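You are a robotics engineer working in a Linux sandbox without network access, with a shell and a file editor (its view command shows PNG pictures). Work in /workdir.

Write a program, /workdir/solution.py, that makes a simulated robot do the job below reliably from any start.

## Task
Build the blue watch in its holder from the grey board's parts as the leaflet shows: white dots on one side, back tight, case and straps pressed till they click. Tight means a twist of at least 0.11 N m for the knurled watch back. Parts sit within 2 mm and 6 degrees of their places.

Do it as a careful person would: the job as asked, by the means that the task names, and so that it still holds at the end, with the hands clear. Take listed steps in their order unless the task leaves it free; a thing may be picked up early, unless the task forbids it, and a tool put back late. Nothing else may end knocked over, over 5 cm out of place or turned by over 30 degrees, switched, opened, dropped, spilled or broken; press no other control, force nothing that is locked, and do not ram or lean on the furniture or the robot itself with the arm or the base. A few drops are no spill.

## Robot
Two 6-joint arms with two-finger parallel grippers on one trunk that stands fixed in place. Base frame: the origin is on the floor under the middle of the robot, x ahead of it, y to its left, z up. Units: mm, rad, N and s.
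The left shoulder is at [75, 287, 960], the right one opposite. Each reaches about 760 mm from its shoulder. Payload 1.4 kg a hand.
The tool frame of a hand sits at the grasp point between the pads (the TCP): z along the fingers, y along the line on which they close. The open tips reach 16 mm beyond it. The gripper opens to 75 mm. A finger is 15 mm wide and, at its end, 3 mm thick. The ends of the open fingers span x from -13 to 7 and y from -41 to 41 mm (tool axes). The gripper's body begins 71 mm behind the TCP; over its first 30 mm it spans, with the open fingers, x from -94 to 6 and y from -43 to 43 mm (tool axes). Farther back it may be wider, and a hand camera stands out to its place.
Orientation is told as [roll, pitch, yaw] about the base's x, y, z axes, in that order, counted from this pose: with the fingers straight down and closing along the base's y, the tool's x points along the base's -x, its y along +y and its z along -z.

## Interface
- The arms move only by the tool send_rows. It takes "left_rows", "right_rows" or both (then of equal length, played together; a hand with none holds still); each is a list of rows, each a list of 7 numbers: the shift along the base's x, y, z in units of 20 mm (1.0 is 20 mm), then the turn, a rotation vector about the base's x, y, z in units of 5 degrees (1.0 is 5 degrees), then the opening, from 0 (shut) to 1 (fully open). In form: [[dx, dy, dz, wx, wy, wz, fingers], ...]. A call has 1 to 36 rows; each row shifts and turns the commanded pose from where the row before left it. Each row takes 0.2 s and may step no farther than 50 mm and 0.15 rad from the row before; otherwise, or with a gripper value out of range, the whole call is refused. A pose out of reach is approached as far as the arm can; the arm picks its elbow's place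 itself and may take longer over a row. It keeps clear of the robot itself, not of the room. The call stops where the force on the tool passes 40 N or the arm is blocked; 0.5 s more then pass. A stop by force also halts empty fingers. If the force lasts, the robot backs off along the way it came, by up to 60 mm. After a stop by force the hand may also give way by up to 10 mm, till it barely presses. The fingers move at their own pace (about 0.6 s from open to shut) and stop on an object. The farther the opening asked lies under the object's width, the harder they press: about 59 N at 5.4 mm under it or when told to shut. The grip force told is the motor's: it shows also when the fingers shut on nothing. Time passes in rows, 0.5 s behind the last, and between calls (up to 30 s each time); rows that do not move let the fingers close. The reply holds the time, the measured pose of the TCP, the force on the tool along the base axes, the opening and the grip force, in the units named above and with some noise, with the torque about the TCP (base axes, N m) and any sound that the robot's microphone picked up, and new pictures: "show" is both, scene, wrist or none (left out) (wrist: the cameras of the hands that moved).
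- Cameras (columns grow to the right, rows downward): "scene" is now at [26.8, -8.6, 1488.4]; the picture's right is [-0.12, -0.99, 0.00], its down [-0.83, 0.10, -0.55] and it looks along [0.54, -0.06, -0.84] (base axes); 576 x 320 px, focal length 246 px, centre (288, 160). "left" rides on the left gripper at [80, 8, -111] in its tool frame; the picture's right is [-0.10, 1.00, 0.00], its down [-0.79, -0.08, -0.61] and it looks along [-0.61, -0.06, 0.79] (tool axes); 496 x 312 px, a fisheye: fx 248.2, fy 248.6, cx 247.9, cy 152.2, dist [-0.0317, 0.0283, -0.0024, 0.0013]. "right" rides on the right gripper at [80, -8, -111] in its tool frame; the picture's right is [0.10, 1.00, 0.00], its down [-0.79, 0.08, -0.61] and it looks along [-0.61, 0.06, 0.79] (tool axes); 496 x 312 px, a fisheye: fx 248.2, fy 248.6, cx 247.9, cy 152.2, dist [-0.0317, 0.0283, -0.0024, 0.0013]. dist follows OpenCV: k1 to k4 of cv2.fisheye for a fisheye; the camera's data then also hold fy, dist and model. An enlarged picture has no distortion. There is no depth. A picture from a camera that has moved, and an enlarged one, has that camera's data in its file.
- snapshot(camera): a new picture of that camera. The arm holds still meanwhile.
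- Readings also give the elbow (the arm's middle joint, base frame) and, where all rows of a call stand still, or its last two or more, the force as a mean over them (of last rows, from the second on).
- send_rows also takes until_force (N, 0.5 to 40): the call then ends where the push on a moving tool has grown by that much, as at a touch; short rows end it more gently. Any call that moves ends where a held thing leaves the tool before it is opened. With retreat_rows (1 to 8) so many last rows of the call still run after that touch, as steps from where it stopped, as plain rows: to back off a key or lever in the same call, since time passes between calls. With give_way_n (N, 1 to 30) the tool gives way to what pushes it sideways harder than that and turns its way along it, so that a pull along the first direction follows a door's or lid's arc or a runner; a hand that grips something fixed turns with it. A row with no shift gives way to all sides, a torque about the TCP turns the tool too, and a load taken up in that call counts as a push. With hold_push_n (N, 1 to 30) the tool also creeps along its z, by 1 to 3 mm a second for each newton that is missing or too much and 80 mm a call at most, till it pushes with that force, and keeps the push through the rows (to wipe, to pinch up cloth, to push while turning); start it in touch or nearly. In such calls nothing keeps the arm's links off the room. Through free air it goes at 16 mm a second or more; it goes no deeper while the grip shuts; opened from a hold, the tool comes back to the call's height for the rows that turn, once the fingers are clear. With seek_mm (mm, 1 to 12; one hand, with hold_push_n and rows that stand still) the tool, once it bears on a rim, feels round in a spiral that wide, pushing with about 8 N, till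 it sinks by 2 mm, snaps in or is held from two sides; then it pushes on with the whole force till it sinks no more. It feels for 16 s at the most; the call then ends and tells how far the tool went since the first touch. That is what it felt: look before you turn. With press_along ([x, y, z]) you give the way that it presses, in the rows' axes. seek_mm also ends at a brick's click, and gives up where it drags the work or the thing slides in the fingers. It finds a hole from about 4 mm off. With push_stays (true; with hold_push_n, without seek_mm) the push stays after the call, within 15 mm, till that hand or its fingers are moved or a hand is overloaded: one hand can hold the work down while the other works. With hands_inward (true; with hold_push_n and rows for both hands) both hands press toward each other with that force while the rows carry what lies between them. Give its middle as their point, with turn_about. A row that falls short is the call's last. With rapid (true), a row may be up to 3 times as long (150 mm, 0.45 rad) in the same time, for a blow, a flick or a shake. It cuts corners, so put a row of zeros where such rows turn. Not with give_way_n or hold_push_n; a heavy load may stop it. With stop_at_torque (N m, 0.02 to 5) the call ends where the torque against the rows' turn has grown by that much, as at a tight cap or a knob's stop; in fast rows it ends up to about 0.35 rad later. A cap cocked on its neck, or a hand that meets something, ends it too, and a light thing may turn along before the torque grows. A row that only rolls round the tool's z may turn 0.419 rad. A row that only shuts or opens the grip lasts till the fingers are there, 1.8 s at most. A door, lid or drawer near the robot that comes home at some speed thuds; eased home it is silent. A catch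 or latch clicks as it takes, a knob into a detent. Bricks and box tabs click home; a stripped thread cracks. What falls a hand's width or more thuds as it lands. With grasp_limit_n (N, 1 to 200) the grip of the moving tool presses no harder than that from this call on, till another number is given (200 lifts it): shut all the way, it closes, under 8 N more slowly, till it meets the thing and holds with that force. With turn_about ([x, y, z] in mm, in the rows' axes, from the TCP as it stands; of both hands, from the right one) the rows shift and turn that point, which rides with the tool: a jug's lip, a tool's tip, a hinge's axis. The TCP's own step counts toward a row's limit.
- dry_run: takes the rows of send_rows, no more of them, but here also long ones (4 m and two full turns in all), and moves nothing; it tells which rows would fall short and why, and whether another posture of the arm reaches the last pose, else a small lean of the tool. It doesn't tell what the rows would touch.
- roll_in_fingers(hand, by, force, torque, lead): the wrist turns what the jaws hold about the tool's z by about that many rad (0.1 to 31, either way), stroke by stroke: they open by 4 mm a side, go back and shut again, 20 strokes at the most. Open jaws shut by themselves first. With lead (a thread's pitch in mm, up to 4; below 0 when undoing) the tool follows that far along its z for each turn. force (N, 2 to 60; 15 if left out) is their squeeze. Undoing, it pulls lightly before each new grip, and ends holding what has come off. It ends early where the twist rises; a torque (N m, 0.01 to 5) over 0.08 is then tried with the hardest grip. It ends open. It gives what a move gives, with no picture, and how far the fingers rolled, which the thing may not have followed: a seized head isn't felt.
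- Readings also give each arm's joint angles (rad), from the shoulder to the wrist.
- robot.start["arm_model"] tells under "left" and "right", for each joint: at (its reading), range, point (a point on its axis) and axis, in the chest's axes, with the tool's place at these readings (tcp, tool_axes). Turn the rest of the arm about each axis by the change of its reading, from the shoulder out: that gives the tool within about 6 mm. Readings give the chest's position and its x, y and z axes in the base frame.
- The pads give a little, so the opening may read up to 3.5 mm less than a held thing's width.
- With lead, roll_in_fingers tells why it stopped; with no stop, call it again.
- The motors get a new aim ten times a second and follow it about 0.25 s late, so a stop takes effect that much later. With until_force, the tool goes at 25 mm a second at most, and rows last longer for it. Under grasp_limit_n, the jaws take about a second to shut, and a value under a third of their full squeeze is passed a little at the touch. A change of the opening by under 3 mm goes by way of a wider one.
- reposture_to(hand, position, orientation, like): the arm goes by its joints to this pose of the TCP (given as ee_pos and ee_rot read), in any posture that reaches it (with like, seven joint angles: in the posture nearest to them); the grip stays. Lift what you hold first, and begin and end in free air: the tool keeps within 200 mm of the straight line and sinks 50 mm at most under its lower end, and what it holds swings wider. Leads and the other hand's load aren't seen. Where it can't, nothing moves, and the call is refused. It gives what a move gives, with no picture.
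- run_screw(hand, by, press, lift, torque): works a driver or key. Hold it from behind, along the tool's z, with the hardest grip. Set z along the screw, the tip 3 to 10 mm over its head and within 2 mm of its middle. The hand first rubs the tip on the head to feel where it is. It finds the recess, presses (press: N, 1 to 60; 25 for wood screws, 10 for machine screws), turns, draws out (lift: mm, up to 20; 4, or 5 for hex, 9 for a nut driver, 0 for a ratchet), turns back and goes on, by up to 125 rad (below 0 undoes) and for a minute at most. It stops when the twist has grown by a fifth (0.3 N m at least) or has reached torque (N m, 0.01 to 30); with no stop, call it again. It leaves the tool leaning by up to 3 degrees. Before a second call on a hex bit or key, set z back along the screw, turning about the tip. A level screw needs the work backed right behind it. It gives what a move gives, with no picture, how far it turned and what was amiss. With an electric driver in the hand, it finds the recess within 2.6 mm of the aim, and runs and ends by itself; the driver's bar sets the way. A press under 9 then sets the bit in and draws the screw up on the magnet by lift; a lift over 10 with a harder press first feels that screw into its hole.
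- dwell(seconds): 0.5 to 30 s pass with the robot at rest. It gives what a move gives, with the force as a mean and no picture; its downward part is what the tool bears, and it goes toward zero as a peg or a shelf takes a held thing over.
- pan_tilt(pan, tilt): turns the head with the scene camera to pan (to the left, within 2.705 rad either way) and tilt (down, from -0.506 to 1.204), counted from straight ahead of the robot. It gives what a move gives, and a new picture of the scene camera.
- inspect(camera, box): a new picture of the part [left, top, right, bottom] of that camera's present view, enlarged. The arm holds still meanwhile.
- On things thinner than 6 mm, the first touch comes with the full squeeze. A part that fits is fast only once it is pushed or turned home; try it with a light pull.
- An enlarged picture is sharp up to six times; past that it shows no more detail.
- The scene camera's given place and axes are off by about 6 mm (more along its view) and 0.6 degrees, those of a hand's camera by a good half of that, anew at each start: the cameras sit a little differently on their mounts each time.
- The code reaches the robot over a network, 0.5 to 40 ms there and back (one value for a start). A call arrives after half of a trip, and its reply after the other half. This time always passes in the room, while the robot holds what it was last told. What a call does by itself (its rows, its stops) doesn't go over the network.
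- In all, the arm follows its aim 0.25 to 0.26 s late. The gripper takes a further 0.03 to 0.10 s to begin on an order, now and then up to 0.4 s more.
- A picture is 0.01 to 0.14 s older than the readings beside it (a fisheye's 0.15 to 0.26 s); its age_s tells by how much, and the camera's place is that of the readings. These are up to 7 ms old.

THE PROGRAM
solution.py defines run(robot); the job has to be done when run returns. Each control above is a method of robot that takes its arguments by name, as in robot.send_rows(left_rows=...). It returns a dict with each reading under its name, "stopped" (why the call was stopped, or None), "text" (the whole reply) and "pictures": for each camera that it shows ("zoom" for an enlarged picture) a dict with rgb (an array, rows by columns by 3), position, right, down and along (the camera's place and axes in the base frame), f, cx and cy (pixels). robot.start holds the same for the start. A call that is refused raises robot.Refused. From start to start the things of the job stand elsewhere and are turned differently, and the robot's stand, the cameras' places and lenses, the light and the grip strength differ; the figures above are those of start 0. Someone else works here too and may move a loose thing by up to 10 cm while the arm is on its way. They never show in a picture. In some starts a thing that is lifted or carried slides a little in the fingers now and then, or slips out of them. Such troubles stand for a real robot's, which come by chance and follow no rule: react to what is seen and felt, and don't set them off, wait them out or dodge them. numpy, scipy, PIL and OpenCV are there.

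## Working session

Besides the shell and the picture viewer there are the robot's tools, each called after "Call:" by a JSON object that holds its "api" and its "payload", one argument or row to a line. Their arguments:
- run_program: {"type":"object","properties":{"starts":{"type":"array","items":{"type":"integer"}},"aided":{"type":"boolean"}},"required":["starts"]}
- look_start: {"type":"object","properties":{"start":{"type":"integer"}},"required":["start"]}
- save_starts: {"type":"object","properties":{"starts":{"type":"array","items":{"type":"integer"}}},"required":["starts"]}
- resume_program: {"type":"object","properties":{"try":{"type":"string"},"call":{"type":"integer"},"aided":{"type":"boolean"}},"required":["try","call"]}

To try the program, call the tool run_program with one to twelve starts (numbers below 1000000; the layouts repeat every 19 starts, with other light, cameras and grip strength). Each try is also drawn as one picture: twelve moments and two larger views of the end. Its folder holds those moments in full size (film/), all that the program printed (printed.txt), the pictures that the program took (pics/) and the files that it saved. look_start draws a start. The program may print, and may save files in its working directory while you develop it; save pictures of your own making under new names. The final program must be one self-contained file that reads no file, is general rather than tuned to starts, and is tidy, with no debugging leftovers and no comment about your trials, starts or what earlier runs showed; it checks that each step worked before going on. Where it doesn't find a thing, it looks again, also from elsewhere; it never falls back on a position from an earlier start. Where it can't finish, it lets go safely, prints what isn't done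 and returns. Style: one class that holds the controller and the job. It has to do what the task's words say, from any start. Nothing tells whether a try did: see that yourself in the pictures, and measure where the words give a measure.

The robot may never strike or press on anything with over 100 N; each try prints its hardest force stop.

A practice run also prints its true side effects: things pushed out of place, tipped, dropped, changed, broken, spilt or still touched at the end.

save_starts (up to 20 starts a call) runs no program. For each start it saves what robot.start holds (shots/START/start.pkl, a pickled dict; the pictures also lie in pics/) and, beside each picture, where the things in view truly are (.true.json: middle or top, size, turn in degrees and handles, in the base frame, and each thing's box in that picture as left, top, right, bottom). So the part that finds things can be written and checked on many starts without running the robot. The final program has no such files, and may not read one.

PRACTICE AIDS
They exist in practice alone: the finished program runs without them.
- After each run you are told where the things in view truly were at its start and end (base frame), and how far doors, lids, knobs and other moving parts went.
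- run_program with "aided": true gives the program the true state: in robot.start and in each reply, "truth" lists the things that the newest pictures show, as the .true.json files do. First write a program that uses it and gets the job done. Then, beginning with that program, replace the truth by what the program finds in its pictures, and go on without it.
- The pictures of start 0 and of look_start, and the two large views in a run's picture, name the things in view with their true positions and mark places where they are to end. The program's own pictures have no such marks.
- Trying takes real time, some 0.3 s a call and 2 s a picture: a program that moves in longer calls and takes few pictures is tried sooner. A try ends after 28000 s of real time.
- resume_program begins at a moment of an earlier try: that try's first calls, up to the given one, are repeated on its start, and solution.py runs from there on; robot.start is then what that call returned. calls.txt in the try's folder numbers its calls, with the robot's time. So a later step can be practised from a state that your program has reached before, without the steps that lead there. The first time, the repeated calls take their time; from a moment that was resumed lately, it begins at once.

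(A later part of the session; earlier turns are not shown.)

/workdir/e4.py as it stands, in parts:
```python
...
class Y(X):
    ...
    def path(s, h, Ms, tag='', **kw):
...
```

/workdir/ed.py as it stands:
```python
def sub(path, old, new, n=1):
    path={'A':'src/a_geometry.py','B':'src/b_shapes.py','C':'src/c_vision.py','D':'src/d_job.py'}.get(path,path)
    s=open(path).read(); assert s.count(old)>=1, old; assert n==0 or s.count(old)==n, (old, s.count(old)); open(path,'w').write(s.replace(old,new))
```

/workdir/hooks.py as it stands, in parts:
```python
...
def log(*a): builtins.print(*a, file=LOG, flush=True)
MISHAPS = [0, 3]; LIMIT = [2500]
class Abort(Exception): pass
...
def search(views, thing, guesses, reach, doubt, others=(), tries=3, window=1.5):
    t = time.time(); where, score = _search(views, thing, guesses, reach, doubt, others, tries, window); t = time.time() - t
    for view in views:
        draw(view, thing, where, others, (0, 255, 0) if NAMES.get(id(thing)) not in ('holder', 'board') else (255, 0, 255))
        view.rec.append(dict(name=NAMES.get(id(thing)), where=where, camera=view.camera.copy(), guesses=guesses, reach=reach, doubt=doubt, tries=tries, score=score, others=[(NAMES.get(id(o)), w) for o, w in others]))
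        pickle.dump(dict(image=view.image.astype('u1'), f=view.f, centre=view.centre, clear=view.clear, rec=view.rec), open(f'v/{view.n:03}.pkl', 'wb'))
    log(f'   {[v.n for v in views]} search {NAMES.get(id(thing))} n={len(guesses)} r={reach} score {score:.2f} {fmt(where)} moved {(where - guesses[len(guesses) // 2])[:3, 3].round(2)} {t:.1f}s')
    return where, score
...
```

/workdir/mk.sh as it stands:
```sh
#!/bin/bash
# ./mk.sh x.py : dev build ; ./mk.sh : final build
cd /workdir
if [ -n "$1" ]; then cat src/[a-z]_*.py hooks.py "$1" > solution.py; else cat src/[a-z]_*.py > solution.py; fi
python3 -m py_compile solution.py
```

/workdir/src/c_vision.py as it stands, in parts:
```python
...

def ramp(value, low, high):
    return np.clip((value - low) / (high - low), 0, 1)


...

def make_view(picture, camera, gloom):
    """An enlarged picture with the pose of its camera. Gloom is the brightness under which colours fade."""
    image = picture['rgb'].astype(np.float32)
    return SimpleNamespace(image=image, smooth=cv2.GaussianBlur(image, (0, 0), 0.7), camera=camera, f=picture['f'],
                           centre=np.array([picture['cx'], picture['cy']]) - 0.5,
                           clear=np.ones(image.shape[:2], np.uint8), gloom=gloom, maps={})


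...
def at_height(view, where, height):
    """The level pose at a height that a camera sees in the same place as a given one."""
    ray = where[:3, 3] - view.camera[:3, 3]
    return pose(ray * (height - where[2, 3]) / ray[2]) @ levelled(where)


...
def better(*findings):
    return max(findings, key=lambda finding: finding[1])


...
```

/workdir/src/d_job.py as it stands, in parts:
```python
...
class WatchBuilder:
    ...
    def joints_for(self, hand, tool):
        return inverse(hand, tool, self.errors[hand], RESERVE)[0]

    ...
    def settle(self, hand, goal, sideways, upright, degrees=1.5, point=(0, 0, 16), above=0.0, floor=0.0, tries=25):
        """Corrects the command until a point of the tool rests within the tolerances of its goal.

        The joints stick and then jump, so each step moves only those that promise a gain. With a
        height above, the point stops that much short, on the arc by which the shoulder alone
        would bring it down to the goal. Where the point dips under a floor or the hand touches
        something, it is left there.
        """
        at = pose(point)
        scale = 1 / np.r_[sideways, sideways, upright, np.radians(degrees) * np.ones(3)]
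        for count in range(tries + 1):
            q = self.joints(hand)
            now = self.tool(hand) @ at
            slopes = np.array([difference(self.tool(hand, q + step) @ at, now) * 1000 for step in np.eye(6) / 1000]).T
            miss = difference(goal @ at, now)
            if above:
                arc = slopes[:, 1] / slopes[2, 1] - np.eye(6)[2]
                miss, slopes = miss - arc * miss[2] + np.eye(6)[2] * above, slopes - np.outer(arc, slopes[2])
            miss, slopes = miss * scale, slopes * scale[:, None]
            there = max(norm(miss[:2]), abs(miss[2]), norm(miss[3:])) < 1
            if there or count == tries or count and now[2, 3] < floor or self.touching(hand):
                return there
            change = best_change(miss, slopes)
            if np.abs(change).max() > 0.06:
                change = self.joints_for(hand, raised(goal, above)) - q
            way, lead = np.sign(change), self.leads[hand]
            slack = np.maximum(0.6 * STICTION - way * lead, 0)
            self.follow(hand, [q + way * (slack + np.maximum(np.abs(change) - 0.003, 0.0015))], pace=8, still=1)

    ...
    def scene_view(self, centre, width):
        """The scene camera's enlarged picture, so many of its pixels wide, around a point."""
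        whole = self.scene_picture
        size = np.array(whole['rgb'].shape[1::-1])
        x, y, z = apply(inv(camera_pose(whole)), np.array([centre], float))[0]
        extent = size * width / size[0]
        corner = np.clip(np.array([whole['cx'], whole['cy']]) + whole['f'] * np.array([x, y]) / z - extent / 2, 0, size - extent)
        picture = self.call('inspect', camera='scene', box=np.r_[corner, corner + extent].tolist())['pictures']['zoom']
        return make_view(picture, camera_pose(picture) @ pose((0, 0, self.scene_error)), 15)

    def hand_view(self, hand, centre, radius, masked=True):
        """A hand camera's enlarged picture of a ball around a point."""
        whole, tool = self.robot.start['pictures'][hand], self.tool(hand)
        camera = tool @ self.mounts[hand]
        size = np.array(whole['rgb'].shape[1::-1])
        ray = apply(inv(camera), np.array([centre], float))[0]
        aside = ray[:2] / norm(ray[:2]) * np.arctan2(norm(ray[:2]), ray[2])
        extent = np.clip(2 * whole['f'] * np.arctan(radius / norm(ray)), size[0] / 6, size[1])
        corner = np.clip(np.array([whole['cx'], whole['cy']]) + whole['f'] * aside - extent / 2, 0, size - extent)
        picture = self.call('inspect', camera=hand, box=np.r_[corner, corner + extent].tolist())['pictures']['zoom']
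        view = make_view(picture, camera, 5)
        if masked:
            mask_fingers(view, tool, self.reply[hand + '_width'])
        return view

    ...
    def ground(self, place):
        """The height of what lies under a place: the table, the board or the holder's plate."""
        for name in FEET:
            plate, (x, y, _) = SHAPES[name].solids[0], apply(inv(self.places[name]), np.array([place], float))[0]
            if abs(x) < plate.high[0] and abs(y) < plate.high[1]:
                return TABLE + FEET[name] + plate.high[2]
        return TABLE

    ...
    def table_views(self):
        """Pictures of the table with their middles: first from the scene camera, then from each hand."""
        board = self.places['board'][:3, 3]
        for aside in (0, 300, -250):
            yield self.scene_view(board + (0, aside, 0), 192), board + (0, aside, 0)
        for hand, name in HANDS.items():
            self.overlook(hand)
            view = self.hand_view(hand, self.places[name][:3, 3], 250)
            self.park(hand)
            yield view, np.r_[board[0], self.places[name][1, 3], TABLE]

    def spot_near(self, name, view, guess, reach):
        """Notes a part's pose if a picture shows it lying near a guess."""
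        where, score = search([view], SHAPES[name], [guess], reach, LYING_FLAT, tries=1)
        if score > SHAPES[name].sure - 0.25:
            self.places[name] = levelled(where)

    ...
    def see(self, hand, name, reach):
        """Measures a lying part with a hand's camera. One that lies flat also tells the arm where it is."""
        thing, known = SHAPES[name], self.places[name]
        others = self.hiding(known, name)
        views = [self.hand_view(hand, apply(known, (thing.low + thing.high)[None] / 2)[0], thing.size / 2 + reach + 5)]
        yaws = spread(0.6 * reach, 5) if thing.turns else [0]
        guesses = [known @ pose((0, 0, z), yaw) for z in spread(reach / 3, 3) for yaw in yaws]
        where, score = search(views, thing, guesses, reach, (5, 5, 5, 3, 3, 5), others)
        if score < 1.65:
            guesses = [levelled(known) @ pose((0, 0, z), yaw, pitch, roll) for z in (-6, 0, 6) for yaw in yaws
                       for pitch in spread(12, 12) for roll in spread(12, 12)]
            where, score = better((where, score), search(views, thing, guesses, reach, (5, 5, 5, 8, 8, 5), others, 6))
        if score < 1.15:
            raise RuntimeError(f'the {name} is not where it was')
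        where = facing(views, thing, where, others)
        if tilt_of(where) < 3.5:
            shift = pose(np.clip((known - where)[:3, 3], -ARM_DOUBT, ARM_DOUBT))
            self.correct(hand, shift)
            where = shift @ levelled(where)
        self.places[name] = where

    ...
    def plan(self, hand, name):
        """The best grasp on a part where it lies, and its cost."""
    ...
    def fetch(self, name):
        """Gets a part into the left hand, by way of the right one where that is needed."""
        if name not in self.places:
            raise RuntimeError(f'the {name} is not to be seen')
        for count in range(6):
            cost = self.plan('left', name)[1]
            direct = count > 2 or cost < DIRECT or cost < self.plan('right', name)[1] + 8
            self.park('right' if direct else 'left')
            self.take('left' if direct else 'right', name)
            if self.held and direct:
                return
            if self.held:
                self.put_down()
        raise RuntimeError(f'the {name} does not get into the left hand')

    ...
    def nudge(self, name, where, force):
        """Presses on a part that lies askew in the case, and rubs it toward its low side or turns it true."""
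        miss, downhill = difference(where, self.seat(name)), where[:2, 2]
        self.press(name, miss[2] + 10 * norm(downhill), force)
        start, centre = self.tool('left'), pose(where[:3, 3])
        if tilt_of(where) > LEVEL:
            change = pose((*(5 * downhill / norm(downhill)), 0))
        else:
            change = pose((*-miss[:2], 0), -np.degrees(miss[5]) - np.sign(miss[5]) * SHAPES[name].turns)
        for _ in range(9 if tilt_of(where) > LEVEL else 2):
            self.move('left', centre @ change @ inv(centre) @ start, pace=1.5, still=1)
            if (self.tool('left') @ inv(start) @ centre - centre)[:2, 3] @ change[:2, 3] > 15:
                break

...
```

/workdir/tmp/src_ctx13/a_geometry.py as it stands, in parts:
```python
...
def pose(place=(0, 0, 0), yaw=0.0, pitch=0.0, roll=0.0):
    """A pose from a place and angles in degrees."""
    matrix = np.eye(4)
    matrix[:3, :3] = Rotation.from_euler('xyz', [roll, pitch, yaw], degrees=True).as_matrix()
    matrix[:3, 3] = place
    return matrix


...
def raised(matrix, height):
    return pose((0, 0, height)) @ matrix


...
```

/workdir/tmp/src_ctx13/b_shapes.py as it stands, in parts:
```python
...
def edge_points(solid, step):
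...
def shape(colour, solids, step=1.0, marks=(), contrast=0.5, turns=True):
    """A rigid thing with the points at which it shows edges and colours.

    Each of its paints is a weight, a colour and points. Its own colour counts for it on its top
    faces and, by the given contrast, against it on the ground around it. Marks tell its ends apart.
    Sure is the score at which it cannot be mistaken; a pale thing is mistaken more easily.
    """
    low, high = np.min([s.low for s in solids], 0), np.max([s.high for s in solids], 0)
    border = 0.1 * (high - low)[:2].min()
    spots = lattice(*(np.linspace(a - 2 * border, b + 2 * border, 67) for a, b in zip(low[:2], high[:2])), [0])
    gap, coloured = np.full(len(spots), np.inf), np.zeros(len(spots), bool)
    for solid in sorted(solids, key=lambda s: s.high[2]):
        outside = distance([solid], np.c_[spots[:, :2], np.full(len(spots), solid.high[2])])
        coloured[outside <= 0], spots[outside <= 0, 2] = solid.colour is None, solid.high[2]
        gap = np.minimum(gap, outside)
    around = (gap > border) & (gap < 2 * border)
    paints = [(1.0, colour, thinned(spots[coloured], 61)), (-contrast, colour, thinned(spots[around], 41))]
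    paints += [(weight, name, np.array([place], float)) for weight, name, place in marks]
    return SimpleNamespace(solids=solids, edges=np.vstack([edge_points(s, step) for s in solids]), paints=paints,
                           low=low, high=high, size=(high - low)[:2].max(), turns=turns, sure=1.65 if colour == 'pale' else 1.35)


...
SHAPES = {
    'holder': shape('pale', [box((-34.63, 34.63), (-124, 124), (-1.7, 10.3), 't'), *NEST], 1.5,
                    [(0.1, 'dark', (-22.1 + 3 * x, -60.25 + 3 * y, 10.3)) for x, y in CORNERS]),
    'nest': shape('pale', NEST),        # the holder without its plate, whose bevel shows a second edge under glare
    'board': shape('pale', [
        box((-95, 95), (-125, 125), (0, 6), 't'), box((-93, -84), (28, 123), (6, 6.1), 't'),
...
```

```bash
cd /workdir && for p in back display; do for pat in "r=25" "n=[39] r=8"; do echo "$p $pat: $(grep -hE "\[[0-9]+\] search $p .*$pat score" runs/04[0-5]_start*/dev.txt | sed -E 's/.*score ([0-9.]+).*/\1/' | sort -n | awk 'NR<=24||NR%12==0' | tr '\n' ' ')"; done; done; grep -E "\[[0-9]+\] search (back|display) .*r=(25|8) score (1\.[0-5]|0)" runs/04[0-5]_start*/dev.txt | grep -v "n=1 \|start58" | cut -c1-170; grep -h "^take" -A1 runs/04[35]_start*/dev.txt | grep plan | awk '{print $2, int($3)}' | sort -k1,1 -k2,2n | uniq -c | awk '{printf "%s%s:%s ", substr($2,1,1),$3,$1}'
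```

```text
back r=25: 1.39 1.45 1.45 1.48 1.51 1.52 1.53 1.54 1.54 1.54 1.57 1.57 1.58 1.58 1.58 1.58 1.59 1.59 1.59 1.59 1.61 1.61 1.62 1.62 1.73 1.77 1.78 1.80 1.81 1.84 
back n=[39] r=8: 1.15 1.20 1.45 1.56 1.57 1.58 1.58 1.59 1.59 1.60 1.60 1.60 1.60 1.61 1.62 1.62 1.62 1.62 1.62 1.63 1.64 1.64 1.64 1.65 1.71 1.72 1.74 1.76 
display r=25: 1.89 1.89 1.94 1.94 1.95 1.96 1.96 1.98 1.98 1.99 1.99 1.99 2.00 2.00 2.00 2.01 2.01 2.01 2.01 2.01 2.02 2.02 2.03 2.03 2.04 2.06 2.07 2.08 2.09 2.10 2.11 2.13 2.15 
display n=[39] r=8: 1.86 1.89 1.91 1.91 1.93 1.94 1.94 1.94 1.94 1.94 1.95 1.95 1.95 1.95 1.95 1.96 1.96 1.97 1.97 1.99 1.99 1.99 1.99 1.99 2.01 2.02 2.04 2.05 2.05 2.06 2.08 2.10 2.16 
runs/040_start10/dev.txt:   [88] search back n=7 r=25 score 1.54 [376.63 -82.23 796.27] rpy[-5.  -0.6 -0.1] moved [-9.59  2.03 16.27] 0.4s
runs/040_start13/dev.txt:   [54] search back n=3 r=8 score 1.59 [ 482.3  -157.49  793.31] rpy[-0.5 -0.2 -4.4] moved [ 0.1  -1.17 -0.6 ] 0.5s
runs/040_start13/dev.txt:   [54] search back n=27 r=8 score 1.59 [ 482.3  -157.5   793.32] rpy[-0.5 -0.2 -4.4] moved [ 0.1  -1.18 -0.6 ] 2.1s
runs/040_start17/dev.txt:   [49] search back n=7 r=25 score 1.59 [442.81 -63.95 796.44] rpy[ 0.5  0.  -0.6] moved [1.53 3.73 2.08] 0.6s
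runs/040_start17/dev.txt:   [49] search back n=27 r=25 score 1.59 [442.8  -63.95 796.45] rpy[ 0.5  0.1 -0.6] moved [1.52 3.74 2.09] 2.8s
runs/040_start17/dev.txt:   [50] search back n=3 r=8 score 1.57 [442.54 -65.78 793.  ] rpy[ 0.4 -0.1 -0.6] moved [ 1.25  1.9  -1.36] 0.9s
runs/040_start17/dev.txt:   [50] search back n=27 r=8 score 1.57 [442.48 -65.73 793.06] rpy[ 0.4 -0.  -0.6] moved [ 1.2   1.95 -1.3 ] 4.3s
runs/040_start18/dev.txt:   [45] search back n=7 r=25 score 1.58 [457.08 -87.84 796.55] rpy[-1.2 -0.4 -4.7] moved [-1.75 -8.91  3.16] 0.9s
runs/040_start18/dev.txt:   [45] search back n=27 r=25 score 1.58 [457.08 -87.84 796.55] rpy[-1.2 -0.4 -4.7] moved [-1.75 -8.91  3.16] 3.0s
runs/041_start14/dev.txt:   [49] search back n=7 r=25 score 1.59 [442.74 -65.95 797.31] rpy[0.3 0.7 0.2] moved [ 2.04 -1.64  3.32] 2.7s
runs/041_start14/dev.txt:   [49] search back n=27 r=25 score 1.59 [442.73 -65.94 797.32] rpy[0.3 0.8 0.2] moved [ 2.03 -1.63  3.33] 7.1s
runs/041_start14/dev.txt:   [50] search back n=3 r=8 score 1.59 [441.83 -63.33 793.35] rpy[0.  0.6 0.2] moved [ 1.14  0.98 -0.64] 1.4s
runs/041_start14/dev.txt:   [50] search back n=27 r=8 score 1.59 [441.68 -63.19 793.54] rpy[0.1 0.7 0.2] moved [ 0.98  1.11 -0.45] 5.6s
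runs/041_start2/dev.txt:   [73] search back n=7 r=25 score 1.52 [ 444.17 -114.86  796.83] rpy[0.1 0.9 0.1] moved [ 1.23 -1.96  2.84] 0.9s
runs/041_start2/dev.txt:   [73] search back n=27 r=25 score 1.53 [ 444.11 -114.82  796.89] rpy[ 0.1  1.  -0.9] moved [ 1.17 -1.91  2.9 ] 5.0s
runs/041_start4/dev.txt:   [48] search back n=3 r=8 score 1.58 [ 443.34 -127.14  791.6 ] rpy[ 1.6 -0.2  9.4] moved [ 1.31  0.93 -2.39] 1.0s
runs/041_start4/dev.txt:   [48] search back n=27 r=8 score 1.58 [ 443.09 -127.5   792.25] rpy[1.  0.3 9.4] moved [ 1.06  0.58 -1.74] 4.7s
runs/043_start42/dev.txt:   [49] search back n=3 r=8 score 1.58 [ 444.41 -127.36  794.53] rpy[0.3 0.7 9.6] moved [ 1.36 -0.6   0.56] 1.7s
runs/043_start42/dev.txt:   [49] search back n=27 r=8 score 1.58 [ 444.47 -127.3   794.42] rpy[0.4 0.6 9.6] moved [ 1.42 -0.55  0.44] 4.1s
runs/045_start52/dev.txt:   [63] search back n=7 r=25 score 1.58 [455.09 -69.03 797.81] rpy[-1.8 -0.8 -0.1] moved [ 3.14 -4.4   3.83] 0.2s
runs/045_start52/dev.txt:   [63] search back n=27 r=25 score 1.58 [455.08 -69.03 797.81] rpy[-1.8 -0.8 -0.1] moved [ 3.13 -4.41  3.83] 0.4s
runs/045_start55/dev.txt:   [52] search back n=7 r=25 score 1.54 [432.31 -70.79 793.93] rpy[-1.  -0.2 -0.2] moved [-2.95 -2.34 -0.07] 0.2s
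runs/045_start55/dev.txt:   [52] search back n=27 r=25 score 1.54 [432.35 -70.82 793.86] rpy[-1.1 -0.2 -0.6] moved [-2.91 -2.38 -0.14] 0.5s
runs/045_start55/dev.txt:   [53] search back n=3 r=8 score 1.56 [435.87 -69.37 795.44] rpy[-0.4 -0.5 -0.6] moved [ 0.61 -0.93  1.45] 0.4s
runs/045_start55/dev.txt:   [53] search back n=27 r=8 score 1.56 [435.97 -69.46 795.33] rpy[-0.4 -0.5 -0.6] moved [ 0.7  -1.02  1.33] 0.6s
runs/045_start56/dev.txt:   [48] search back n=7 r=25 score 1.57 [470.11 -76.45 797.29] rpy[-1.3 -0.5 -4.5] moved [-5.88 -4.48  3.29] 0.5s
runs/045_start56/dev.txt:   [48] search back n=27 r=25 score 1.57 [470.13 -76.47 797.27] rpy[-1.3 -0.5 -4.5] moved [-5.87 -4.49  3.27] 1.3s
l0:133 l1:25 l2:4 l3:1 l4:1 l5:2 l7:1 l10:1 l12:1 l14:1 l22:1 r0:28 r1:37 r2:25 r3:10 r4:18 r5:6 r6:15 r7:3 r8:2 r12:1 
```

```bash
cd /workdir && cat > /tmp/edit2.py <<'EOF'
import sys; sys.path.insert(0,'/workdir')
from ed import sub
sub('D', '''            if np.abs(change).max() > 0.06:
                change = self.joints_for(hand, raised(goal, above)) - q
''', '''            far = np.abs(change).max() > 0.06
            if far:
                change = self.joints_for(hand, raised(goal, above)) - q
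''')
sub('D', "np.maximum(np.abs(change) - 0.003, 0.0015))], pace=8, still=1)", "np.maximum(np.abs(change) - 0.003, 0.0015))], pace=8, still=3 if far else 1)")
sub('D', "cost < self.plan('right', name)[1] + 8", "cost < self.plan('right', name)[1] + 4")
sub('D', '''search(views, thing, guesses, reach, (5, 5, 5, 8, 8, 5), others, 6))
        if score < 1.15:''', '''search(views, thing, guesses, max(reach, 16), (5, 5, 5, 8, 8, 5), others, 6))
        if score < thing.likely:''')
sub('D', "if score > SHAPES[name].sure - 0.25:", "if score > SHAPES[name].likely:")
sub('B', '''    Sure is the score at which it cannot be mistaken; a pale thing is mistaken more easily.
''', '''    Sure is the score at which it cannot be mistaken, likely that which will do where it is expected;
    a pale thing is mistaken more easily.
''')
sub('B', '''    return SimpleNamespace(solids=solids, edges=np.vstack([edge_points(s, step) for s in solids]), paints=paints,
                           low=low, high=high, size=(high - low)[:2].max(), turns=turns, sure=1.65 if colour == 'pale' else 1.35)''',
'''    sure = 1.65 if colour == 'pale' else 1.35
    return SimpleNamespace(solids=solids, edges=np.vstack([edge_points(s, step) for s in solids]), paints=paints,
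                           low=low, high=high, size=(high - low)[:2].max(), turns=turns, sure=sure, likely=sure - 0.25)''')
sub('D', "change = pose((*-miss[:2], 0), -np.degrees(miss[5]) - np.sign(miss[5]) * SHAPES[name].turns)", "change = pose((*-miss[:2], 0), -1.4 * (np.degrees(miss[5]) + np.sign(miss[5])) * SHAPES[name].turns)")
sub('C', '''def ramp(value''', '''IN_THE_OPEN, IN_SHADE = 15, 5       # the gloom of pictures from afar, and of those under a hand


def ramp(value''')
sub('D', "pose((0, 0, self.scene_error)), 15)", "pose((0, 0, self.scene_error)), IN_THE_OPEN)")
sub('D', "def hand_view(self, hand, centre, radius, masked=True):", "def hand_view(self, hand, centre, radius, masked=True, gloom=IN_SHADE):")
sub('D', "make_view(picture, camera, 5)", "make_view(picture, camera, gloom)")
sub('D', "self.hand_view(hand, self.places[name][:3, 3], 250)", "self.hand_view(hand, self.places[name][:3, 3], 250, gloom=IN_THE_OPEN)")
sub('hooks.py', "MISHAPS = [0, 3]; LIMIT = [2500]", "MISHAPS = [0, 6]; LIMIT = [3200]")
EOF
python3 /tmp/edit2.py && ./mk.sh && python3 t40.py | head -3; grep -h "^spot\|r=(155" runs/045_start60/dev.txt | cut -c1-150; grep -c "" runs/045_start60/dev.txt; grep -n FLIPPED runs/045*/dev.txt
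```

```text
unused {'__init__', 'build'}
undefined x top
undefined y top
spot case @call 19 t=51.0 real 71
   [7] search case n=36 r=(155, 290) score 1.07 [455.7  -83.79 783.  ] rpy[-0.   0.  94.6] moved [-28.27  94.94   0.  ] 0.9s
   [8] search case n=36 r=(155, 290) score 1.09 [455.88 -83.62 783.01] rpy[-0.   0.  93.8] moved [ -28.09 -204.89    0.01] 0.6s
   [9] search case n=36 r=(155, 290) score 0.89 [ 641.02 -225.6   783.01] rpy[-0. -0. 10.] moved [157.05 203.14   0.01] 1.0s
   [10] search case n=36 r=(155, 290) score 1.11 [ 637.71 -106.    782.96] rpy[  -0.     0.  -101.3] moved [ 153.74 -270.15   -0.04] 0.8s
   [11] search case n=36 r=(155, 290) score 1.42 [453.58 -77.34 783.02] rpy[ -0.    0.  -78.9] moved [-30.39 101.39   0.02] 2.9s
spot ring @call 32 t=79.8 real 108
   [12] search ring n=1 r=(155, 290) score 0.88 [497.97 -94.56 783.  ] rpy[-0. -0. -0.] moved [14.   84.17  0.  ] 0.1s
   [13] search ring n=1 r=(155, 290) score 0.97 [497.81 -94.73 783.  ] rpy[-0. -0. -0.] moved [  13.84 -216.     -0.  ] 0.2s
   [14] search ring n=1 r=(155, 290) score 0.55 [ 551.64 -274.04  782.99] rpy[0. 0. 0.] moved [ 67.67 154.7   -0.01] 0.1s
   [15] search ring n=1 r=(155, 290) score 0.53 [347.46 -70.6  782.98] rpy[0. 0. 0.] moved [-136.51 -234.74   -0.02] 0.2s
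   [16] search ring n=1 r=(155, 290) score 0.94 [498.69 -84.27 783.01] rpy[-0. -0. -0.] moved [14.72 94.47  0.01] 0.1s
606
runs/045_start60/dev.txt:88:  FLIPPED case
```

```bash
cd /workdir && cat > /tmp/edit3.py <<'EOF'
import sys; sys.path.insert(0,'/workdir')
from ed import sub
sub('D', '''        """Looks for a part anywhere on the table in front of the board's far edge."""
        thing, best = SHAPES[name], (None, 0.0)
''', '''        """Looks for a part anywhere on the table as far back as the board. A place where it was missed counts less."""
        thing, findings = SHAPES[name], []
''')
sub('D', '''            best = better(best, (at_height(view, where, self.ground(where[:3, 3])), score))
            if score > thing.sure:
                break
        if best[1] > 1.0:
            self.places[name] = best[0]
''', '''            where = at_height(view, where, self.ground(where[:3, 3]))
            doubt = 0.25 * any(norm((where - missed)[:2, 3]) < 20 for missed in self.misses)
            if score > 1.0:
                findings.append((where, score - doubt))
            if score - doubt > thing.sure:
                break
        if findings:
            self.places[name] = better(*findings)[0]
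''')
sub('D', '''        """Measures a lying part with a hand's camera. One that lies flat also tells the arm where it is."""''',
 '''        """Measures a lying part with a hand's camera; tells if it saw it. One that lies flat also gives the arm its bearings."""''')
sub('D', '''        if score < thing.likely:
            raise RuntimeError(f'the {name} is not where it was')
''', '''        if score < thing.likely:
            return False
''')
sub('D', '''        self.places[name] = where

    def see_held''', '''        self.places[name] = where
        return True

    def see_held''')
sub('D', '''            self.see(hand, name, reach)
''', '''            if not self.see(hand, name, reach):
                self.misses.append(self.places[name] @ tool)
                raise RuntimeError(f'the {name} is not where it was')
''')
sub('D', "# tool poses at which a grip has failed", "# tool poses at which a part was sought or gripped in vain")
EOF
python3 /tmp/edit3.py && ./mk.sh && python3 t40.py | head -3 && ./mk.sh x0.py
```

```text
unused {'__init__', 'build'}
undefined x top
undefined y top
```

Call:
{"api": "run_program", "payload": {
  "starts": [58,62,63,64,65,66,67,68,69,73,76,79]
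}}

```text
start 58: the program ran to its end; ended at 1301 s after 877 calls; force stops 0; side effects: none; picture: runs/046_start58/film.png
truly, at the start (base frame, mm): orange bezel middle [510.0, -34.0, 797.0], turned -89.0 degrees; round display board middle [514.0, -204.0, 798.0], turned -89.0 degrees; yellow retaining ring middle [443.0, -36.0, 797.0], turned -89.0 degrees; blue watch case middle [405.0, -383.0, 786.0], turned -21.0 degrees; knurled watch back middle [445.0, -111.0, 798.0], turned -89.0 degrees; buckle strap middle [447.0, -195.0, 797.0], turned -89.0 degrees; holed strap middle [396.0, -149.0, 797.0], turned 91.0 degrees; watch holder middle [410.0, 160.0, 793.0], turned -90.0 degrees; watch kit board middle [457.0, -121.0, 787.0], turned -89.0 degrees; watch leaflet middle [592.0, 276.0, 913.0], turned -96.0 degrees; build list middle [660.0, 243.0, 780.0]
truly, at the end (base frame, mm): orange bezel middle [410.0, 160.0, 798.0], turned 125.0 degrees; round display board middle [410.0, 160.0, 802.0], turned -93.0 degrees; yellow retaining ring middle [410.0, 160.0, 804.0], turned -139.0 degrees; blue watch case middle [410.0, 160.0, 803.0], turned -90.0 degrees; knurled watch back middle [410.0, 160.0, 810.0], turned -179.0 degrees; buckle strap middle [409.0, 94.0, 806.0], turned -90.0 degrees; holed strap middle [411.0, 239.0, 806.0], turned -91.0 degrees; watch leaflet middle [592.0, 276.0, 913.0], turned -96.0 degrees; watch holder middle [410.0, 160.0, 793.0], turned -90.0 degrees; test jig power switch middle [645.0, 641.0, 827.0], slid to 0.0 (shut 0.0, open 12.0)
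truly, parts that move: test jig power switch slides from 0 (shut) to 12 (open) mm: 0 at the start, 0 to 0 on the way, 0 at the end; first part of the holed strap turns from -40 (shut) to 40 (open) degrees: 0.3 at the start, 0.3 to 0.3 on the way, 0.3 at the end; press ram slides from 0 (shut) to 42 (open) mm: 0 at the start, 0 to 0 on the way, 0 at the end; press lever turns from 0 (shut) to 90 (open) degrees: -0 at the start, -0 to -0 on the way, -0 at the end
The watch is built.

start 62: the program ran to its end; ended at 1527 s after 1046 calls; force stops 0; side effects: none; picture: runs/046_start62/film.png
truly, at the start (base frame, mm): orange bezel middle [557.0, -149.0, 797.0], turned -90.0 degrees; round display board middle [556.0, -319.0, 798.0], turned -90.0 degrees; yellow retaining ring middle [490.0, -148.0, 797.0], turned -90.0 degrees; blue watch case middle [414.0, -341.0, 792.0], turned 103.0 degrees; knurled watch back middle [489.0, -223.0, 798.0], turned -90.0 degrees; buckle strap middle [489.0, -307.0, 797.0], turned -90.0 degrees; holed strap middle [439.0, -260.0, 797.0], turned 90.0 degrees; watch kit board middle [501.0, -233.0, 787.0], turned -90.0 degrees; watch holder middle [460.0, 110.0, 793.0], turned -90.0 degrees; circuit board middle [685.0, -255.0, 790.0], turned -55.0 degrees; open watch head middle [685.0, -255.0, 789.0], turned -90.0 degrees; circuit board middle [690.0, -200.0, 790.0], turned -90.0 degrees; case back middle [680.0, -320.0, 785.0], turned -90.0 degrees; open watch head middle [690.0, -200.0, 789.0], turned -90.0 degrees; watch leaflet middle [671.0, 178.0, 913.0], turned -95.0 degrees; smudged case back middle [680.0, -368.0, 785.0], turned -90.0 degrees
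truly, at the end (base frame, mm): orange bezel middle [460.0, 111.0, 798.0], turned -151.0 degrees; round display board middle [460.0, 110.0, 802.0], turned -85.0 degrees; blue watch case middle [460.0, 111.0, 803.0], turned -90.0 degrees; knurled watch back middle [460.0, 111.0, 810.0], turned -166.0 degrees; buckle strap middle [459.0, 44.0, 806.0], turned -90.0 degrees; holed strap middle [461.0, 189.0, 806.0], turned -92.0 degrees; watch kit board middle [501.0, -233.0, 787.0], turned -91.0 degrees
truly, parts that move: top gift box lid turns from 0 (shut) to 150 (open) degrees: -0 at the start, -0 to -0 on the way, -0 at the end
The watch is built.

start 63: the program ran to its end; ended at 1322 s after 896 calls; force stops 0; side effects: none; picture: runs/046_start63/film.png
truly, at the start (base frame, mm): orange bezel middle [528.0, -136.0, 797.0], turned -90.0 degrees; round display board middle [529.0, -306.0, 798.0], turned -90.0 degrees; yellow retaining ring middle [461.0, -137.0, 797.0], turned -90.0 degrees; blue watch case middle [463.0, -427.0, 786.0], turned 135.0 degrees; knurled watch back middle [462.0, -212.0, 798.0], turned -90.0 degrees; buckle strap middle [462.0, -296.0, 797.0], turned -90.0 degrees; holed strap middle [412.0, -249.0, 797.0], turned 90.0 degrees; watch holder middle [410.0, 60.0, 793.0], turned -90.0 degrees; watch kit board middle [474.0, -222.0, 787.0], turned -90.0 degrees; watch leaflet middle [623.0, 175.0, 913.0], turned -88.0 degrees
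truly, at the end (base frame, mm): orange bezel middle [410.0, 60.0, 798.0], turned -87.0 degrees; round display board middle [410.0, 60.0, 802.0], turned -90.0 degrees; blue watch case middle [410.0, 60.0, 803.0], turned -90.0 degrees; knurled watch back middle [410.0, 60.0, 810.0], turned -134.0 degrees; buckle strap middle [410.0, -6.0, 806.0], turned -90.0 degrees; holed strap middle [410.0, 139.0, 806.0], turned -90.0 degrees; test jig power switch middle [645.0, 541.0, 827.0], slid to 0.0 (shut 0.0, open 12.0); watch kit board middle [474.0, -222.0, 787.0], turned -90.0 degrees
truly, parts that move: test jig power switch slides from 0 (shut) to 12 (open) mm: 0 at the start, 0 to 0 on the way, 0 at the end; test jig erase button slides from 0 (shut) to 2 (open) mm: -0 at the start, -0 to -0 on the way, -0 at the end; bottom gift box lid turns from 0 (shut) to 150 (open) degrees: -0 at the start, -0 to -0 on the way, -0 at the end
The watch is built.

start 64: the program ran to its end; ended at 1728 s after 1186 calls; force stops 0; side effects: none; picture: runs/046_start64/film.png
truly, at the start (base frame, mm): orange bezel middle [556.0, -96.0, 797.0], turned -91.0 degrees; round display board middle [553.0, -266.0, 798.0], turned -91.0 degrees; blue watch case middle [570.0, -437.0, 786.0], turned 37.0 degrees; knurled watch back middle [488.0, -170.0, 798.0], turned -91.0 degrees; buckle strap middle [486.0, -254.0, 797.0], turned -91.0 degrees; holed strap middle [437.0, -206.0, 797.0], turned 89.0 degrees; watch holder middle [460.0, 110.0, 793.0], turned -90.0 degrees; watch kit board middle [499.0, -180.0, 787.0], turned -91.0 degrees; watch leaflet middle [641.0, 193.0, 913.0], turned -87.0 degrees; circuit board middle [685.0, -255.0, 790.0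], turned -55.0 degrees; open watch head middle [685.0, -255.0, 789.0], turned -90.0 degrees; case back middle [680.0, -320.0, 785.0], turned -90.0 degrees; circuit board middle [690.0, -200.0, 790.0], turned -90.0 degrees; open watch head middle [690.0, -200.0, 789.0], turned -90.0 degrees; smudged case back middle [680.0, -368.0, 785.0], turned -90.0 degrees
truly, at the end (base frame, mm): orange bezel middle [460.0, 110.0, 798.0], turned -165.0 degrees; round display board middle [459.0, 110.0, 802.0], turned -86.0 degrees; blue watch case middle [460.0, 110.0, 803.0], turned -90.0 degrees; knurled watch back middle [460.0, 110.0, 810.0], turned -76.0 degrees; buckle strap middle [460.0, 44.0, 806.0], turned -89.0 degrees; holed strap middle [459.0, 189.0, 806.0], turned -89.0 degrees
truly, parts that move: top gift box lid turns from 0 (shut) to 150 (open) degrees: -0 at the start, -0 to -0 on the way, -0 at the end; press ram slides from 0 (shut) to 42 (open) mm: 0 at the start, 0 to 0 on the way, 0 at the end
Looking again, since the case is not where it was.
The watch is built.

start 65: the program ran to its end; ended at 1253 s after 872 calls; force stops 0; side effects: none; picture: runs/046_start65/film.png
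truly, at the start (base frame, mm): orange bezel middle [551.0, 21.0, 797.0], turned -90.0 degrees; round display board middle [552.0, -149.0, 798.0], turned -90.0 degrees; yellow retaining ring middle [484.0, 21.0, 797.0], turned -90.0 degrees; blue watch case middle [545.0, -248.0, 786.0], turned 56.0 degrees; knurled watch back middle [484.0, -54.0, 798.0], turned -90.0 degrees; buckle strap middle [485.0, -138.0, 797.0], turned -90.0 degrees; holed strap middle [435.0, -91.0, 797.0], turned 90.0 degrees; watch holder middle [460.0, 210.0, 793.0], turned -90.0 degrees; watch kit board middle [496.0, -64.0, 787.0], turned -90.0 degrees
truly, at the end (base frame, mm): orange bezel middle [460.0, 209.0, 798.0], turned -149.0 degrees; yellow retaining ring middle [460.0, 209.0, 804.0], turned -125.0 degrees; blue watch case middle [460.0, 209.0, 803.0], turned -90.0 degrees; knurled watch back middle [460.0, 209.0, 810.0], turned 46.0 degrees; buckle strap middle [459.0, 143.0, 806.0], turned -91.0 degrees; holed strap middle [461.0, 288.0, 806.0], turned -91.0 degrees; watch holder middle [460.0, 210.0, 793.0], turned -90.0 degrees; watch leaflet middle [646.0, 341.0, 913.0], turned -80.0 degrees
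truly, parts that move: bottom gift box lid turns from 0 (shut) to 150 (open) degrees: -0 at the start, -0 to -0 on the way, -0 at the end; press ram slides from 0 (shut) to 42 (open) mm: 0 at the start, 0 to 0 on the way, 0 at the end; press lever turns from 0 (shut) to 90 (open) degrees: -0 at the start, -0 to -0 on the way, -0 at the end; top gift box lid turns from 0 (shut) to 150 (open) degrees: -0 at the start, -0 to -0 on the way, -0 at the end
The watch is built.

start 66: the program ran to its end; ended at 1451 s after 995 calls; force stops 0; side effects: none; picture: runs/046_start66/film.png
truly, at the start (base frame, mm): orange bezel middle [565.0, -126.0, 797.0], turned -85.0 degrees; round display board middle [579.0, -295.0, 798.0], turned -85.0 degrees; yellow retaining ring middle [499.0, -131.0, 797.0], turned -85.0 degrees; blue watch case middle [421.0, -284.0, 791.0], turned 58.0 degrees; knurled watch back middle [505.0, -206.0, 798.0], turned -85.0 degrees; buckle strap middle [511.0, -290.0, 797.0], turned -85.0 degrees; holed strap middle [458.0, -247.0, 797.0], turned 95.0 degrees; watch holder middle [460.0, 110.0, 793.0], turned -90.0 degrees; watch kit board middle [517.0, -215.0, 787.0], turned -85.0 degrees; watch leaflet middle [643.0, 165.0, 913.0], turned -80.0 degrees; circuit board middle [685.0, -255.0, 790.0], turned -55.0 degrees; case back middle [680.0, -320.0, 785.0], turned -90.0 degrees; open watch head middle [685.0, -255.0, 789.0], turned -90.0 degrees
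truly, at the end (base frame, mm): orange bezel middle [460.0, 109.0, 798.0], turned 165.0 degrees; blue watch case middle [460.0, 109.0, 803.0], turned -91.0 degrees; knurled watch back middle [460.0, 109.0, 810.0], turned 178.0 degrees; buckle strap middle [459.0, 43.0, 806.0], turned -90.0 degrees; holed strap middle [461.0, 188.0, 806.0], turned -91.0 degrees
truly, parts that move: top gift box lid turns from 0 (shut) to 150 (open) degrees: -0 at the start, -0 to -0 on the way, -0 at the end
The watch is built.

start 67: the program ran to its end; ended at 1529 s after 1075 calls; force stops 0; side effects: none; picture: runs/046_start67/film.png
truly, at the start (base frame, mm): orange bezel middle [512.0, -148.0, 797.0], turned -89.0 degrees; round display board middle [516.0, -318.0, 798.0], turned -89.0 degrees; yellow retaining ring middle [445.0, -149.0, 797.0], turned -89.0 degrees; blue watch case middle [356.0, -219.0, 791.0], turned -62.0 degrees; knurled watch back middle [447.0, -224.0, 798.0], turned -89.0 degrees; buckle strap middle [449.0, -309.0, 797.0], turned -89.0 degrees; holed strap middle [398.0, -263.0, 797.0], turned 91.0 degrees; watch holder middle [410.0, 110.0, 793.0], turned -90.0 degrees; watch kit board middle [459.0, -234.0, 787.0], turned -89.0 degrees; watch leaflet middle [582.0, 220.0, 913.0], turned -94.0 degrees; circuit board middle [635.0, -255.0, 790.0], turned -55.0 degrees; open watch head middle [635.0, -255.0, 789.0], turned -90.0 degrees; case back middle [630.0, -320.0, 785.0], turned -90.0 degrees; circuit board middle [640.0, -200.0, 790.0], turned -90.0 degrees; open watch head middle [640.0, -200.0, 789.0], turned -90.0 degrees; smudged case back middle [630.0, -368.0, 785.0], turned -90.0 degrees
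truly, at the end (base frame, mm): orange bezel middle [410.0, 110.0, 798.0], turned -178.0 degrees; round display board middle [410.0, 111.0, 802.0], turned -82.0 degrees; yellow retaining ring middle [410.0, 110.0, 804.0], turned 167.0 degrees; blue watch case middle [410.0, 110.0, 803.0], turned -89.0 degrees; knurled watch back middle [410.0, 110.0, 810.0], turned 1.0 degrees; buckle strap middle [411.0, 44.0, 806.0], turned -89.0 degrees; holed strap middle [409.0, 189.0, 806.0], turned -89.0 degrees; watch kit board middle [459.0, -234.0, 787.0], turned -89.0 degrees; watch leaflet middle [582.0, 220.0, 913.0], turned -94.0 degrees; test jig power switch middle [645.0, 591.0, 827.0], slid to 0.0 (shut 0.0, open 12.0); watch holder middle [410.0, 110.0, 793.0], turned -90.0 degrees
truly, parts that move: test jig power switch slides from 0 (shut) to 12 (open) mm: 0 at the start, 0 to 0 on the way, 0 at the end; top gift box lid turns from 0 (shut) to 150 (open) degrees: -0 at the start, -0 to -0 on the way, -0 at the end
The watch is built.

start 68: the program ran to its end; ended at 1397 s after 977 calls; force stops 0; side effects: none; picture: runs/046_start68/film.png
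truly, at the start (base frame, mm): orange bezel middle [555.0, -44.0, 797.0], turned -87.0 degrees; round display board middle [563.0, -214.0, 798.0], turned -87.0 degrees; yellow retaining ring middle [488.0, -47.0, 797.0], turned -87.0 degrees; blue watch case middle [425.0, -365.0, 786.0], turned -121.0 degrees; knurled watch back middle [492.0, -122.0, 798.0], turned -87.0 degrees; buckle strap middle [495.0, -206.0, 797.0], turned -87.0 degrees; holed strap middle [443.0, -161.0, 797.0], turned 93.0 degrees; watch holder middle [460.0, 160.0, 793.0], turned -90.0 degrees; watch kit board middle [504.0, -131.0, 787.0], turned -87.0 degrees
truly, at the end (base frame, mm): orange bezel middle [460.0, 160.0, 798.0], turned -165.0 degrees; yellow retaining ring middle [460.0, 160.0, 804.0], turned -134.0 degrees; blue watch case middle [460.0, 160.0, 803.0], turned -91.0 degrees; knurled watch back middle [460.0, 160.0, 810.0], turned 74.0 degrees; buckle strap middle [460.0, 93.0, 806.0], turned -90.0 degrees; holed strap middle [461.0, 239.0, 806.0], turned -91.0 degrees; watch holder middle [460.0, 160.0, 793.0], turned -90.0 degrees
truly, parts that move: press ram slides from 0 (shut) to 42 (open) mm: 0 at the start, 0 to 0 on the way, 0 at the end; press lever turns from 0 (shut) to 90 (open) degrees: -0 at the start, -0 to -0 on the way, -0 at the end; bottom gift box lid turns from 0 (shut) to 150 (open) degrees: -0 at the start, -0 to -0 on the way, -0 at the end; top gift box lid turns from 0 (shut) to 150 (open) degrees: -0 at the start, -0 to -0 on the way, -0 at the end
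The watch is built.

start 69: the program ran to its end; ended at 1859 s after 1248 calls; force stops 0; side effects: none; picture: runs/046_start69/film.png
truly, at the start (base frame, mm): orange bezel middle [559.0, -183.0, 797.0], turned -88.0 degrees; round display board middle [565.0, -353.0, 798.0], turned -88.0 degrees; blue watch case middle [602.0, -545.0, 786.0], turned -176.0 degrees; knurled watch back middle [495.0, -260.0, 798.0], turned -88.0 degrees; buckle strap middle [498.0, -344.0, 797.0], turned -88.0 degrees; holed strap middle [446.0, -299.0, 797.0], turned 92.0 degrees; watch holder middle [460.0, 10.0, 793.0], turned -90.0 degrees; watch leaflet middle [659.0, 137.0, 913.0], turned -98.0 degrees; watch kit board middle [507.0, -270.0, 787.0], turned -88.0 degrees
truly, at the end (base frame, mm): orange bezel middle [460.0, 11.0, 798.0], turned -179.0 degrees; blue watch case middle [460.0, 11.0, 803.0], turned -89.0 degrees; knurled watch back middle [460.0, 11.0, 810.0], turned 1.0 degrees; buckle strap middle [461.0, -56.0, 806.0], turned -88.0 degrees; holed strap middle [460.0, 90.0, 806.0], turned -90.0 degrees; watch kit board middle [507.0, -270.0, 787.0], turned -88.0 degrees
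truly, parts that move: test jig power switch slides from 0 (shut) to 12 (open) mm: 0 at the start, 0 to 0 on the way, 0 at the end; press ram slides from 0 (shut) to 42 (open) mm: 0 at the start, 0 to 0 on the way, 0 at the end; test jig test button slides from 0 (shut) to 2 (open) mm: -0 at the start, -0 to -0 on the way, -0 at the end; top gift box lid turns from 0 (shut) to 150 (open) degrees: -0 at the start, -0 to -0 on the way, -0 at the end
Looking again, since the case is not where it was.
The watch is built.

start 73: the program ran to its end; ended at 1507 s after 1022 calls; force stops 0; side effects: none; picture: runs/046_start73/film.png
truly, at the start (base frame, mm): orange bezel middle [525.0, -331.0, 797.0], turned -94.0 degrees; round display board middle [514.0, -501.0, 798.0], turned -94.0 degrees; yellow retaining ring middle [459.0, -327.0, 797.0], turned -94.0 degrees; blue watch case middle [369.0, -351.0, 791.0], turned 54.0 degrees; knurled watch back middle [453.0, -401.0, 798.0], turned -94.0 degrees; buckle strap middle [448.0, -486.0, 797.0], turned -94.0 degrees; holed strap middle [401.0, -435.0, 797.0], turned 86.0 degrees; watch kit board middle [465.0, -412.0, 787.0], turned -94.0 degrees; watch holder middle [410.0, 10.0, 793.0], turned -90.0 degrees; case back middle [630.0, -420.0, 785.0], turned -90.0 degrees; smudged case back middle [630.0, -468.0, 785.0], turned -90.0 degrees; watch leaflet middle [608.0, 95.0, 913.0], turned -87.0 degrees; circuit board middle [635.0, -355.0, 790.0], turned -55.0 degrees; open watch head middle [635.0, -355.0, 789.0], turned -90.0 degrees; circuit board middle [640.0, -300.0, 790.0], turned -90.0 degrees; open watch head middle [640.0, -300.0, 789.0], turned -90.0 degrees
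truly, at the end (base frame, mm): orange bezel middle [410.0, 10.0, 798.0], turned -179.0 degrees; round display board middle [410.0, 9.0, 802.0], turned -89.0 degrees; yellow retaining ring middle [410.0, 9.0, 804.0], turned 151.0 degrees; blue watch case middle [410.0, 10.0, 803.0], turned -91.0 degrees; knurled watch back middle [410.0, 10.0, 810.0], turned -15.0 degrees; buckle strap middle [410.0, -57.0, 806.0], turned -90.0 degrees; holed strap middle [412.0, 89.0, 806.0], turned -92.0 degrees; watch kit board middle [465.0, -412.0, 787.0], turned -94.0 degrees
truly, parts that move: test jig power switch slides from 0 (shut) to 12 (open) mm: 0 at the start, 0 to 0 on the way, 0 at the end; top gift box lid turns from 0 (shut) to 150 (open) degrees: -0 at the start, -0 to -0 on the way, -0 at the end
The watch is built.

start 76: the program ran to its end; ended at 1552 s after 1103 calls; force stops 0; side effects: none; picture: runs/046_start76/film.png
truly, at the start (base frame, mm): orange bezel middle [578.0, -78.0, 797.0], turned -100.0 degrees; round display board middle [549.0, -245.0, 798.0], turned -100.0 degrees; yellow retaining ring middle [512.0, -66.0, 797.0], turned -100.0 degrees; blue watch case middle [421.0, -99.0, 792.0], turned 133.0 degrees; knurled watch back middle [499.0, -140.0, 798.0], turned -100.0 degrees; buckle strap middle [485.0, -223.0, 797.0], turned -100.0 degrees; holed strap middle [443.0, -168.0, 797.0], turned 80.0 degrees; watch holder middle [460.0, 160.0, 793.0], turned -90.0 degrees; watch kit board middle [509.0, -152.0, 787.0], turned -100.0 degrees; watch leaflet middle [629.0, 238.0, 913.0], turned -84.0 degrees
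truly, at the end (base frame, mm): orange bezel middle [460.0, 159.0, 798.0], turned 13.0 degrees; round display board middle [460.0, 159.0, 802.0], turned -89.0 degrees; yellow retaining ring middle [460.0, 159.0, 804.0], turned -60.0 degrees; blue watch case middle [460.0, 159.0, 803.0], turned -90.0 degrees; knurled watch back middle [460.0, 159.0, 810.0], turned 58.0 degrees; buckle strap middle [460.0, 93.0, 806.0], turned -90.0 degrees; holed strap middle [461.0, 238.0, 806.0], turned -90.0 degrees; watch holder middle [460.0, 160.0, 793.0], turned -90.0 degrees
truly, parts that move: bottom gift box lid turns from 0 (shut) to 150 (open) degrees: -0 at the start, -0 to -0 on the way, -0 at the end; top gift box lid turns from 0 (shut) to 150 (open) degrees: -0 at the start, -0 to -0 on the way, -0 at the end; press ram slides from 0 (shut) to 42 (open) mm: 0 at the start, 0 to 0 on the way, 0 at the end; press lever turns from 0 (shut) to 90 (open) degrees: -0 at the start, -0 to -0 on the way, -0 at the end
The watch is built.

start 79: the program ran to its end; ended at 1447 s after 953 calls; force stops 0; side effects: none; picture: runs/046_start79/film.png
truly, at the start (base frame, mm): orange bezel middle [563.0, -102.0, 797.0], turned -95.0 degrees; round display board middle [549.0, -272.0, 798.0], turned -95.0 degrees; yellow retaining ring middle [495.0, -97.0, 798.0], turned -95.0 degrees; blue watch case middle [458.0, -87.0, 795.0], turned 5.0 degrees; knurled watch back middle [490.0, -172.0, 798.0], turned -95.0 degrees; buckle strap middle [483.0, -256.0, 797.0], turned -95.0 degrees; holed strap middle [437.0, -205.0, 797.0], turned 85.0 degrees; watch holder middle [460.0, 160.0, 793.0], turned -90.0 degrees; watch kit board middle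 [501.0, -183.0, 787.0], turned -95.0 degrees
truly, at the end (base frame, mm): orange bezel middle [460.0, 159.0, 798.0], turned -149.0 degrees; round display board middle [460.0, 159.0, 802.0], turned -90.0 degrees; blue watch case middle [460.0, 159.0, 803.0], turned -91.0 degrees; knurled watch back middle [460.0, 159.0, 810.0], turned -17.0 degrees; buckle strap middle [459.0, 93.0, 806.0], turned -91.0 degrees; holed strap middle [461.0, 238.0, 806.0], turned -91.0 degrees; watch holder middle [460.0, 160.0, 793.0], turned -90.0 degrees; watch leaflet middle [653.0, 296.0, 913.0], turned -90.0 degrees
truly, parts that move: bottom gift box lid turns from 0 (shut) to 150 (open) degrees: -0 at the start, -0 to -0 on the way, -0 at the end; top gift box lid turns from 0 (shut) to 150 (open) degrees: -0 at the start, -0 to -0 on the way, -0 at the end
Looking again, since the bezel is not where it was.
The watch is built.
```

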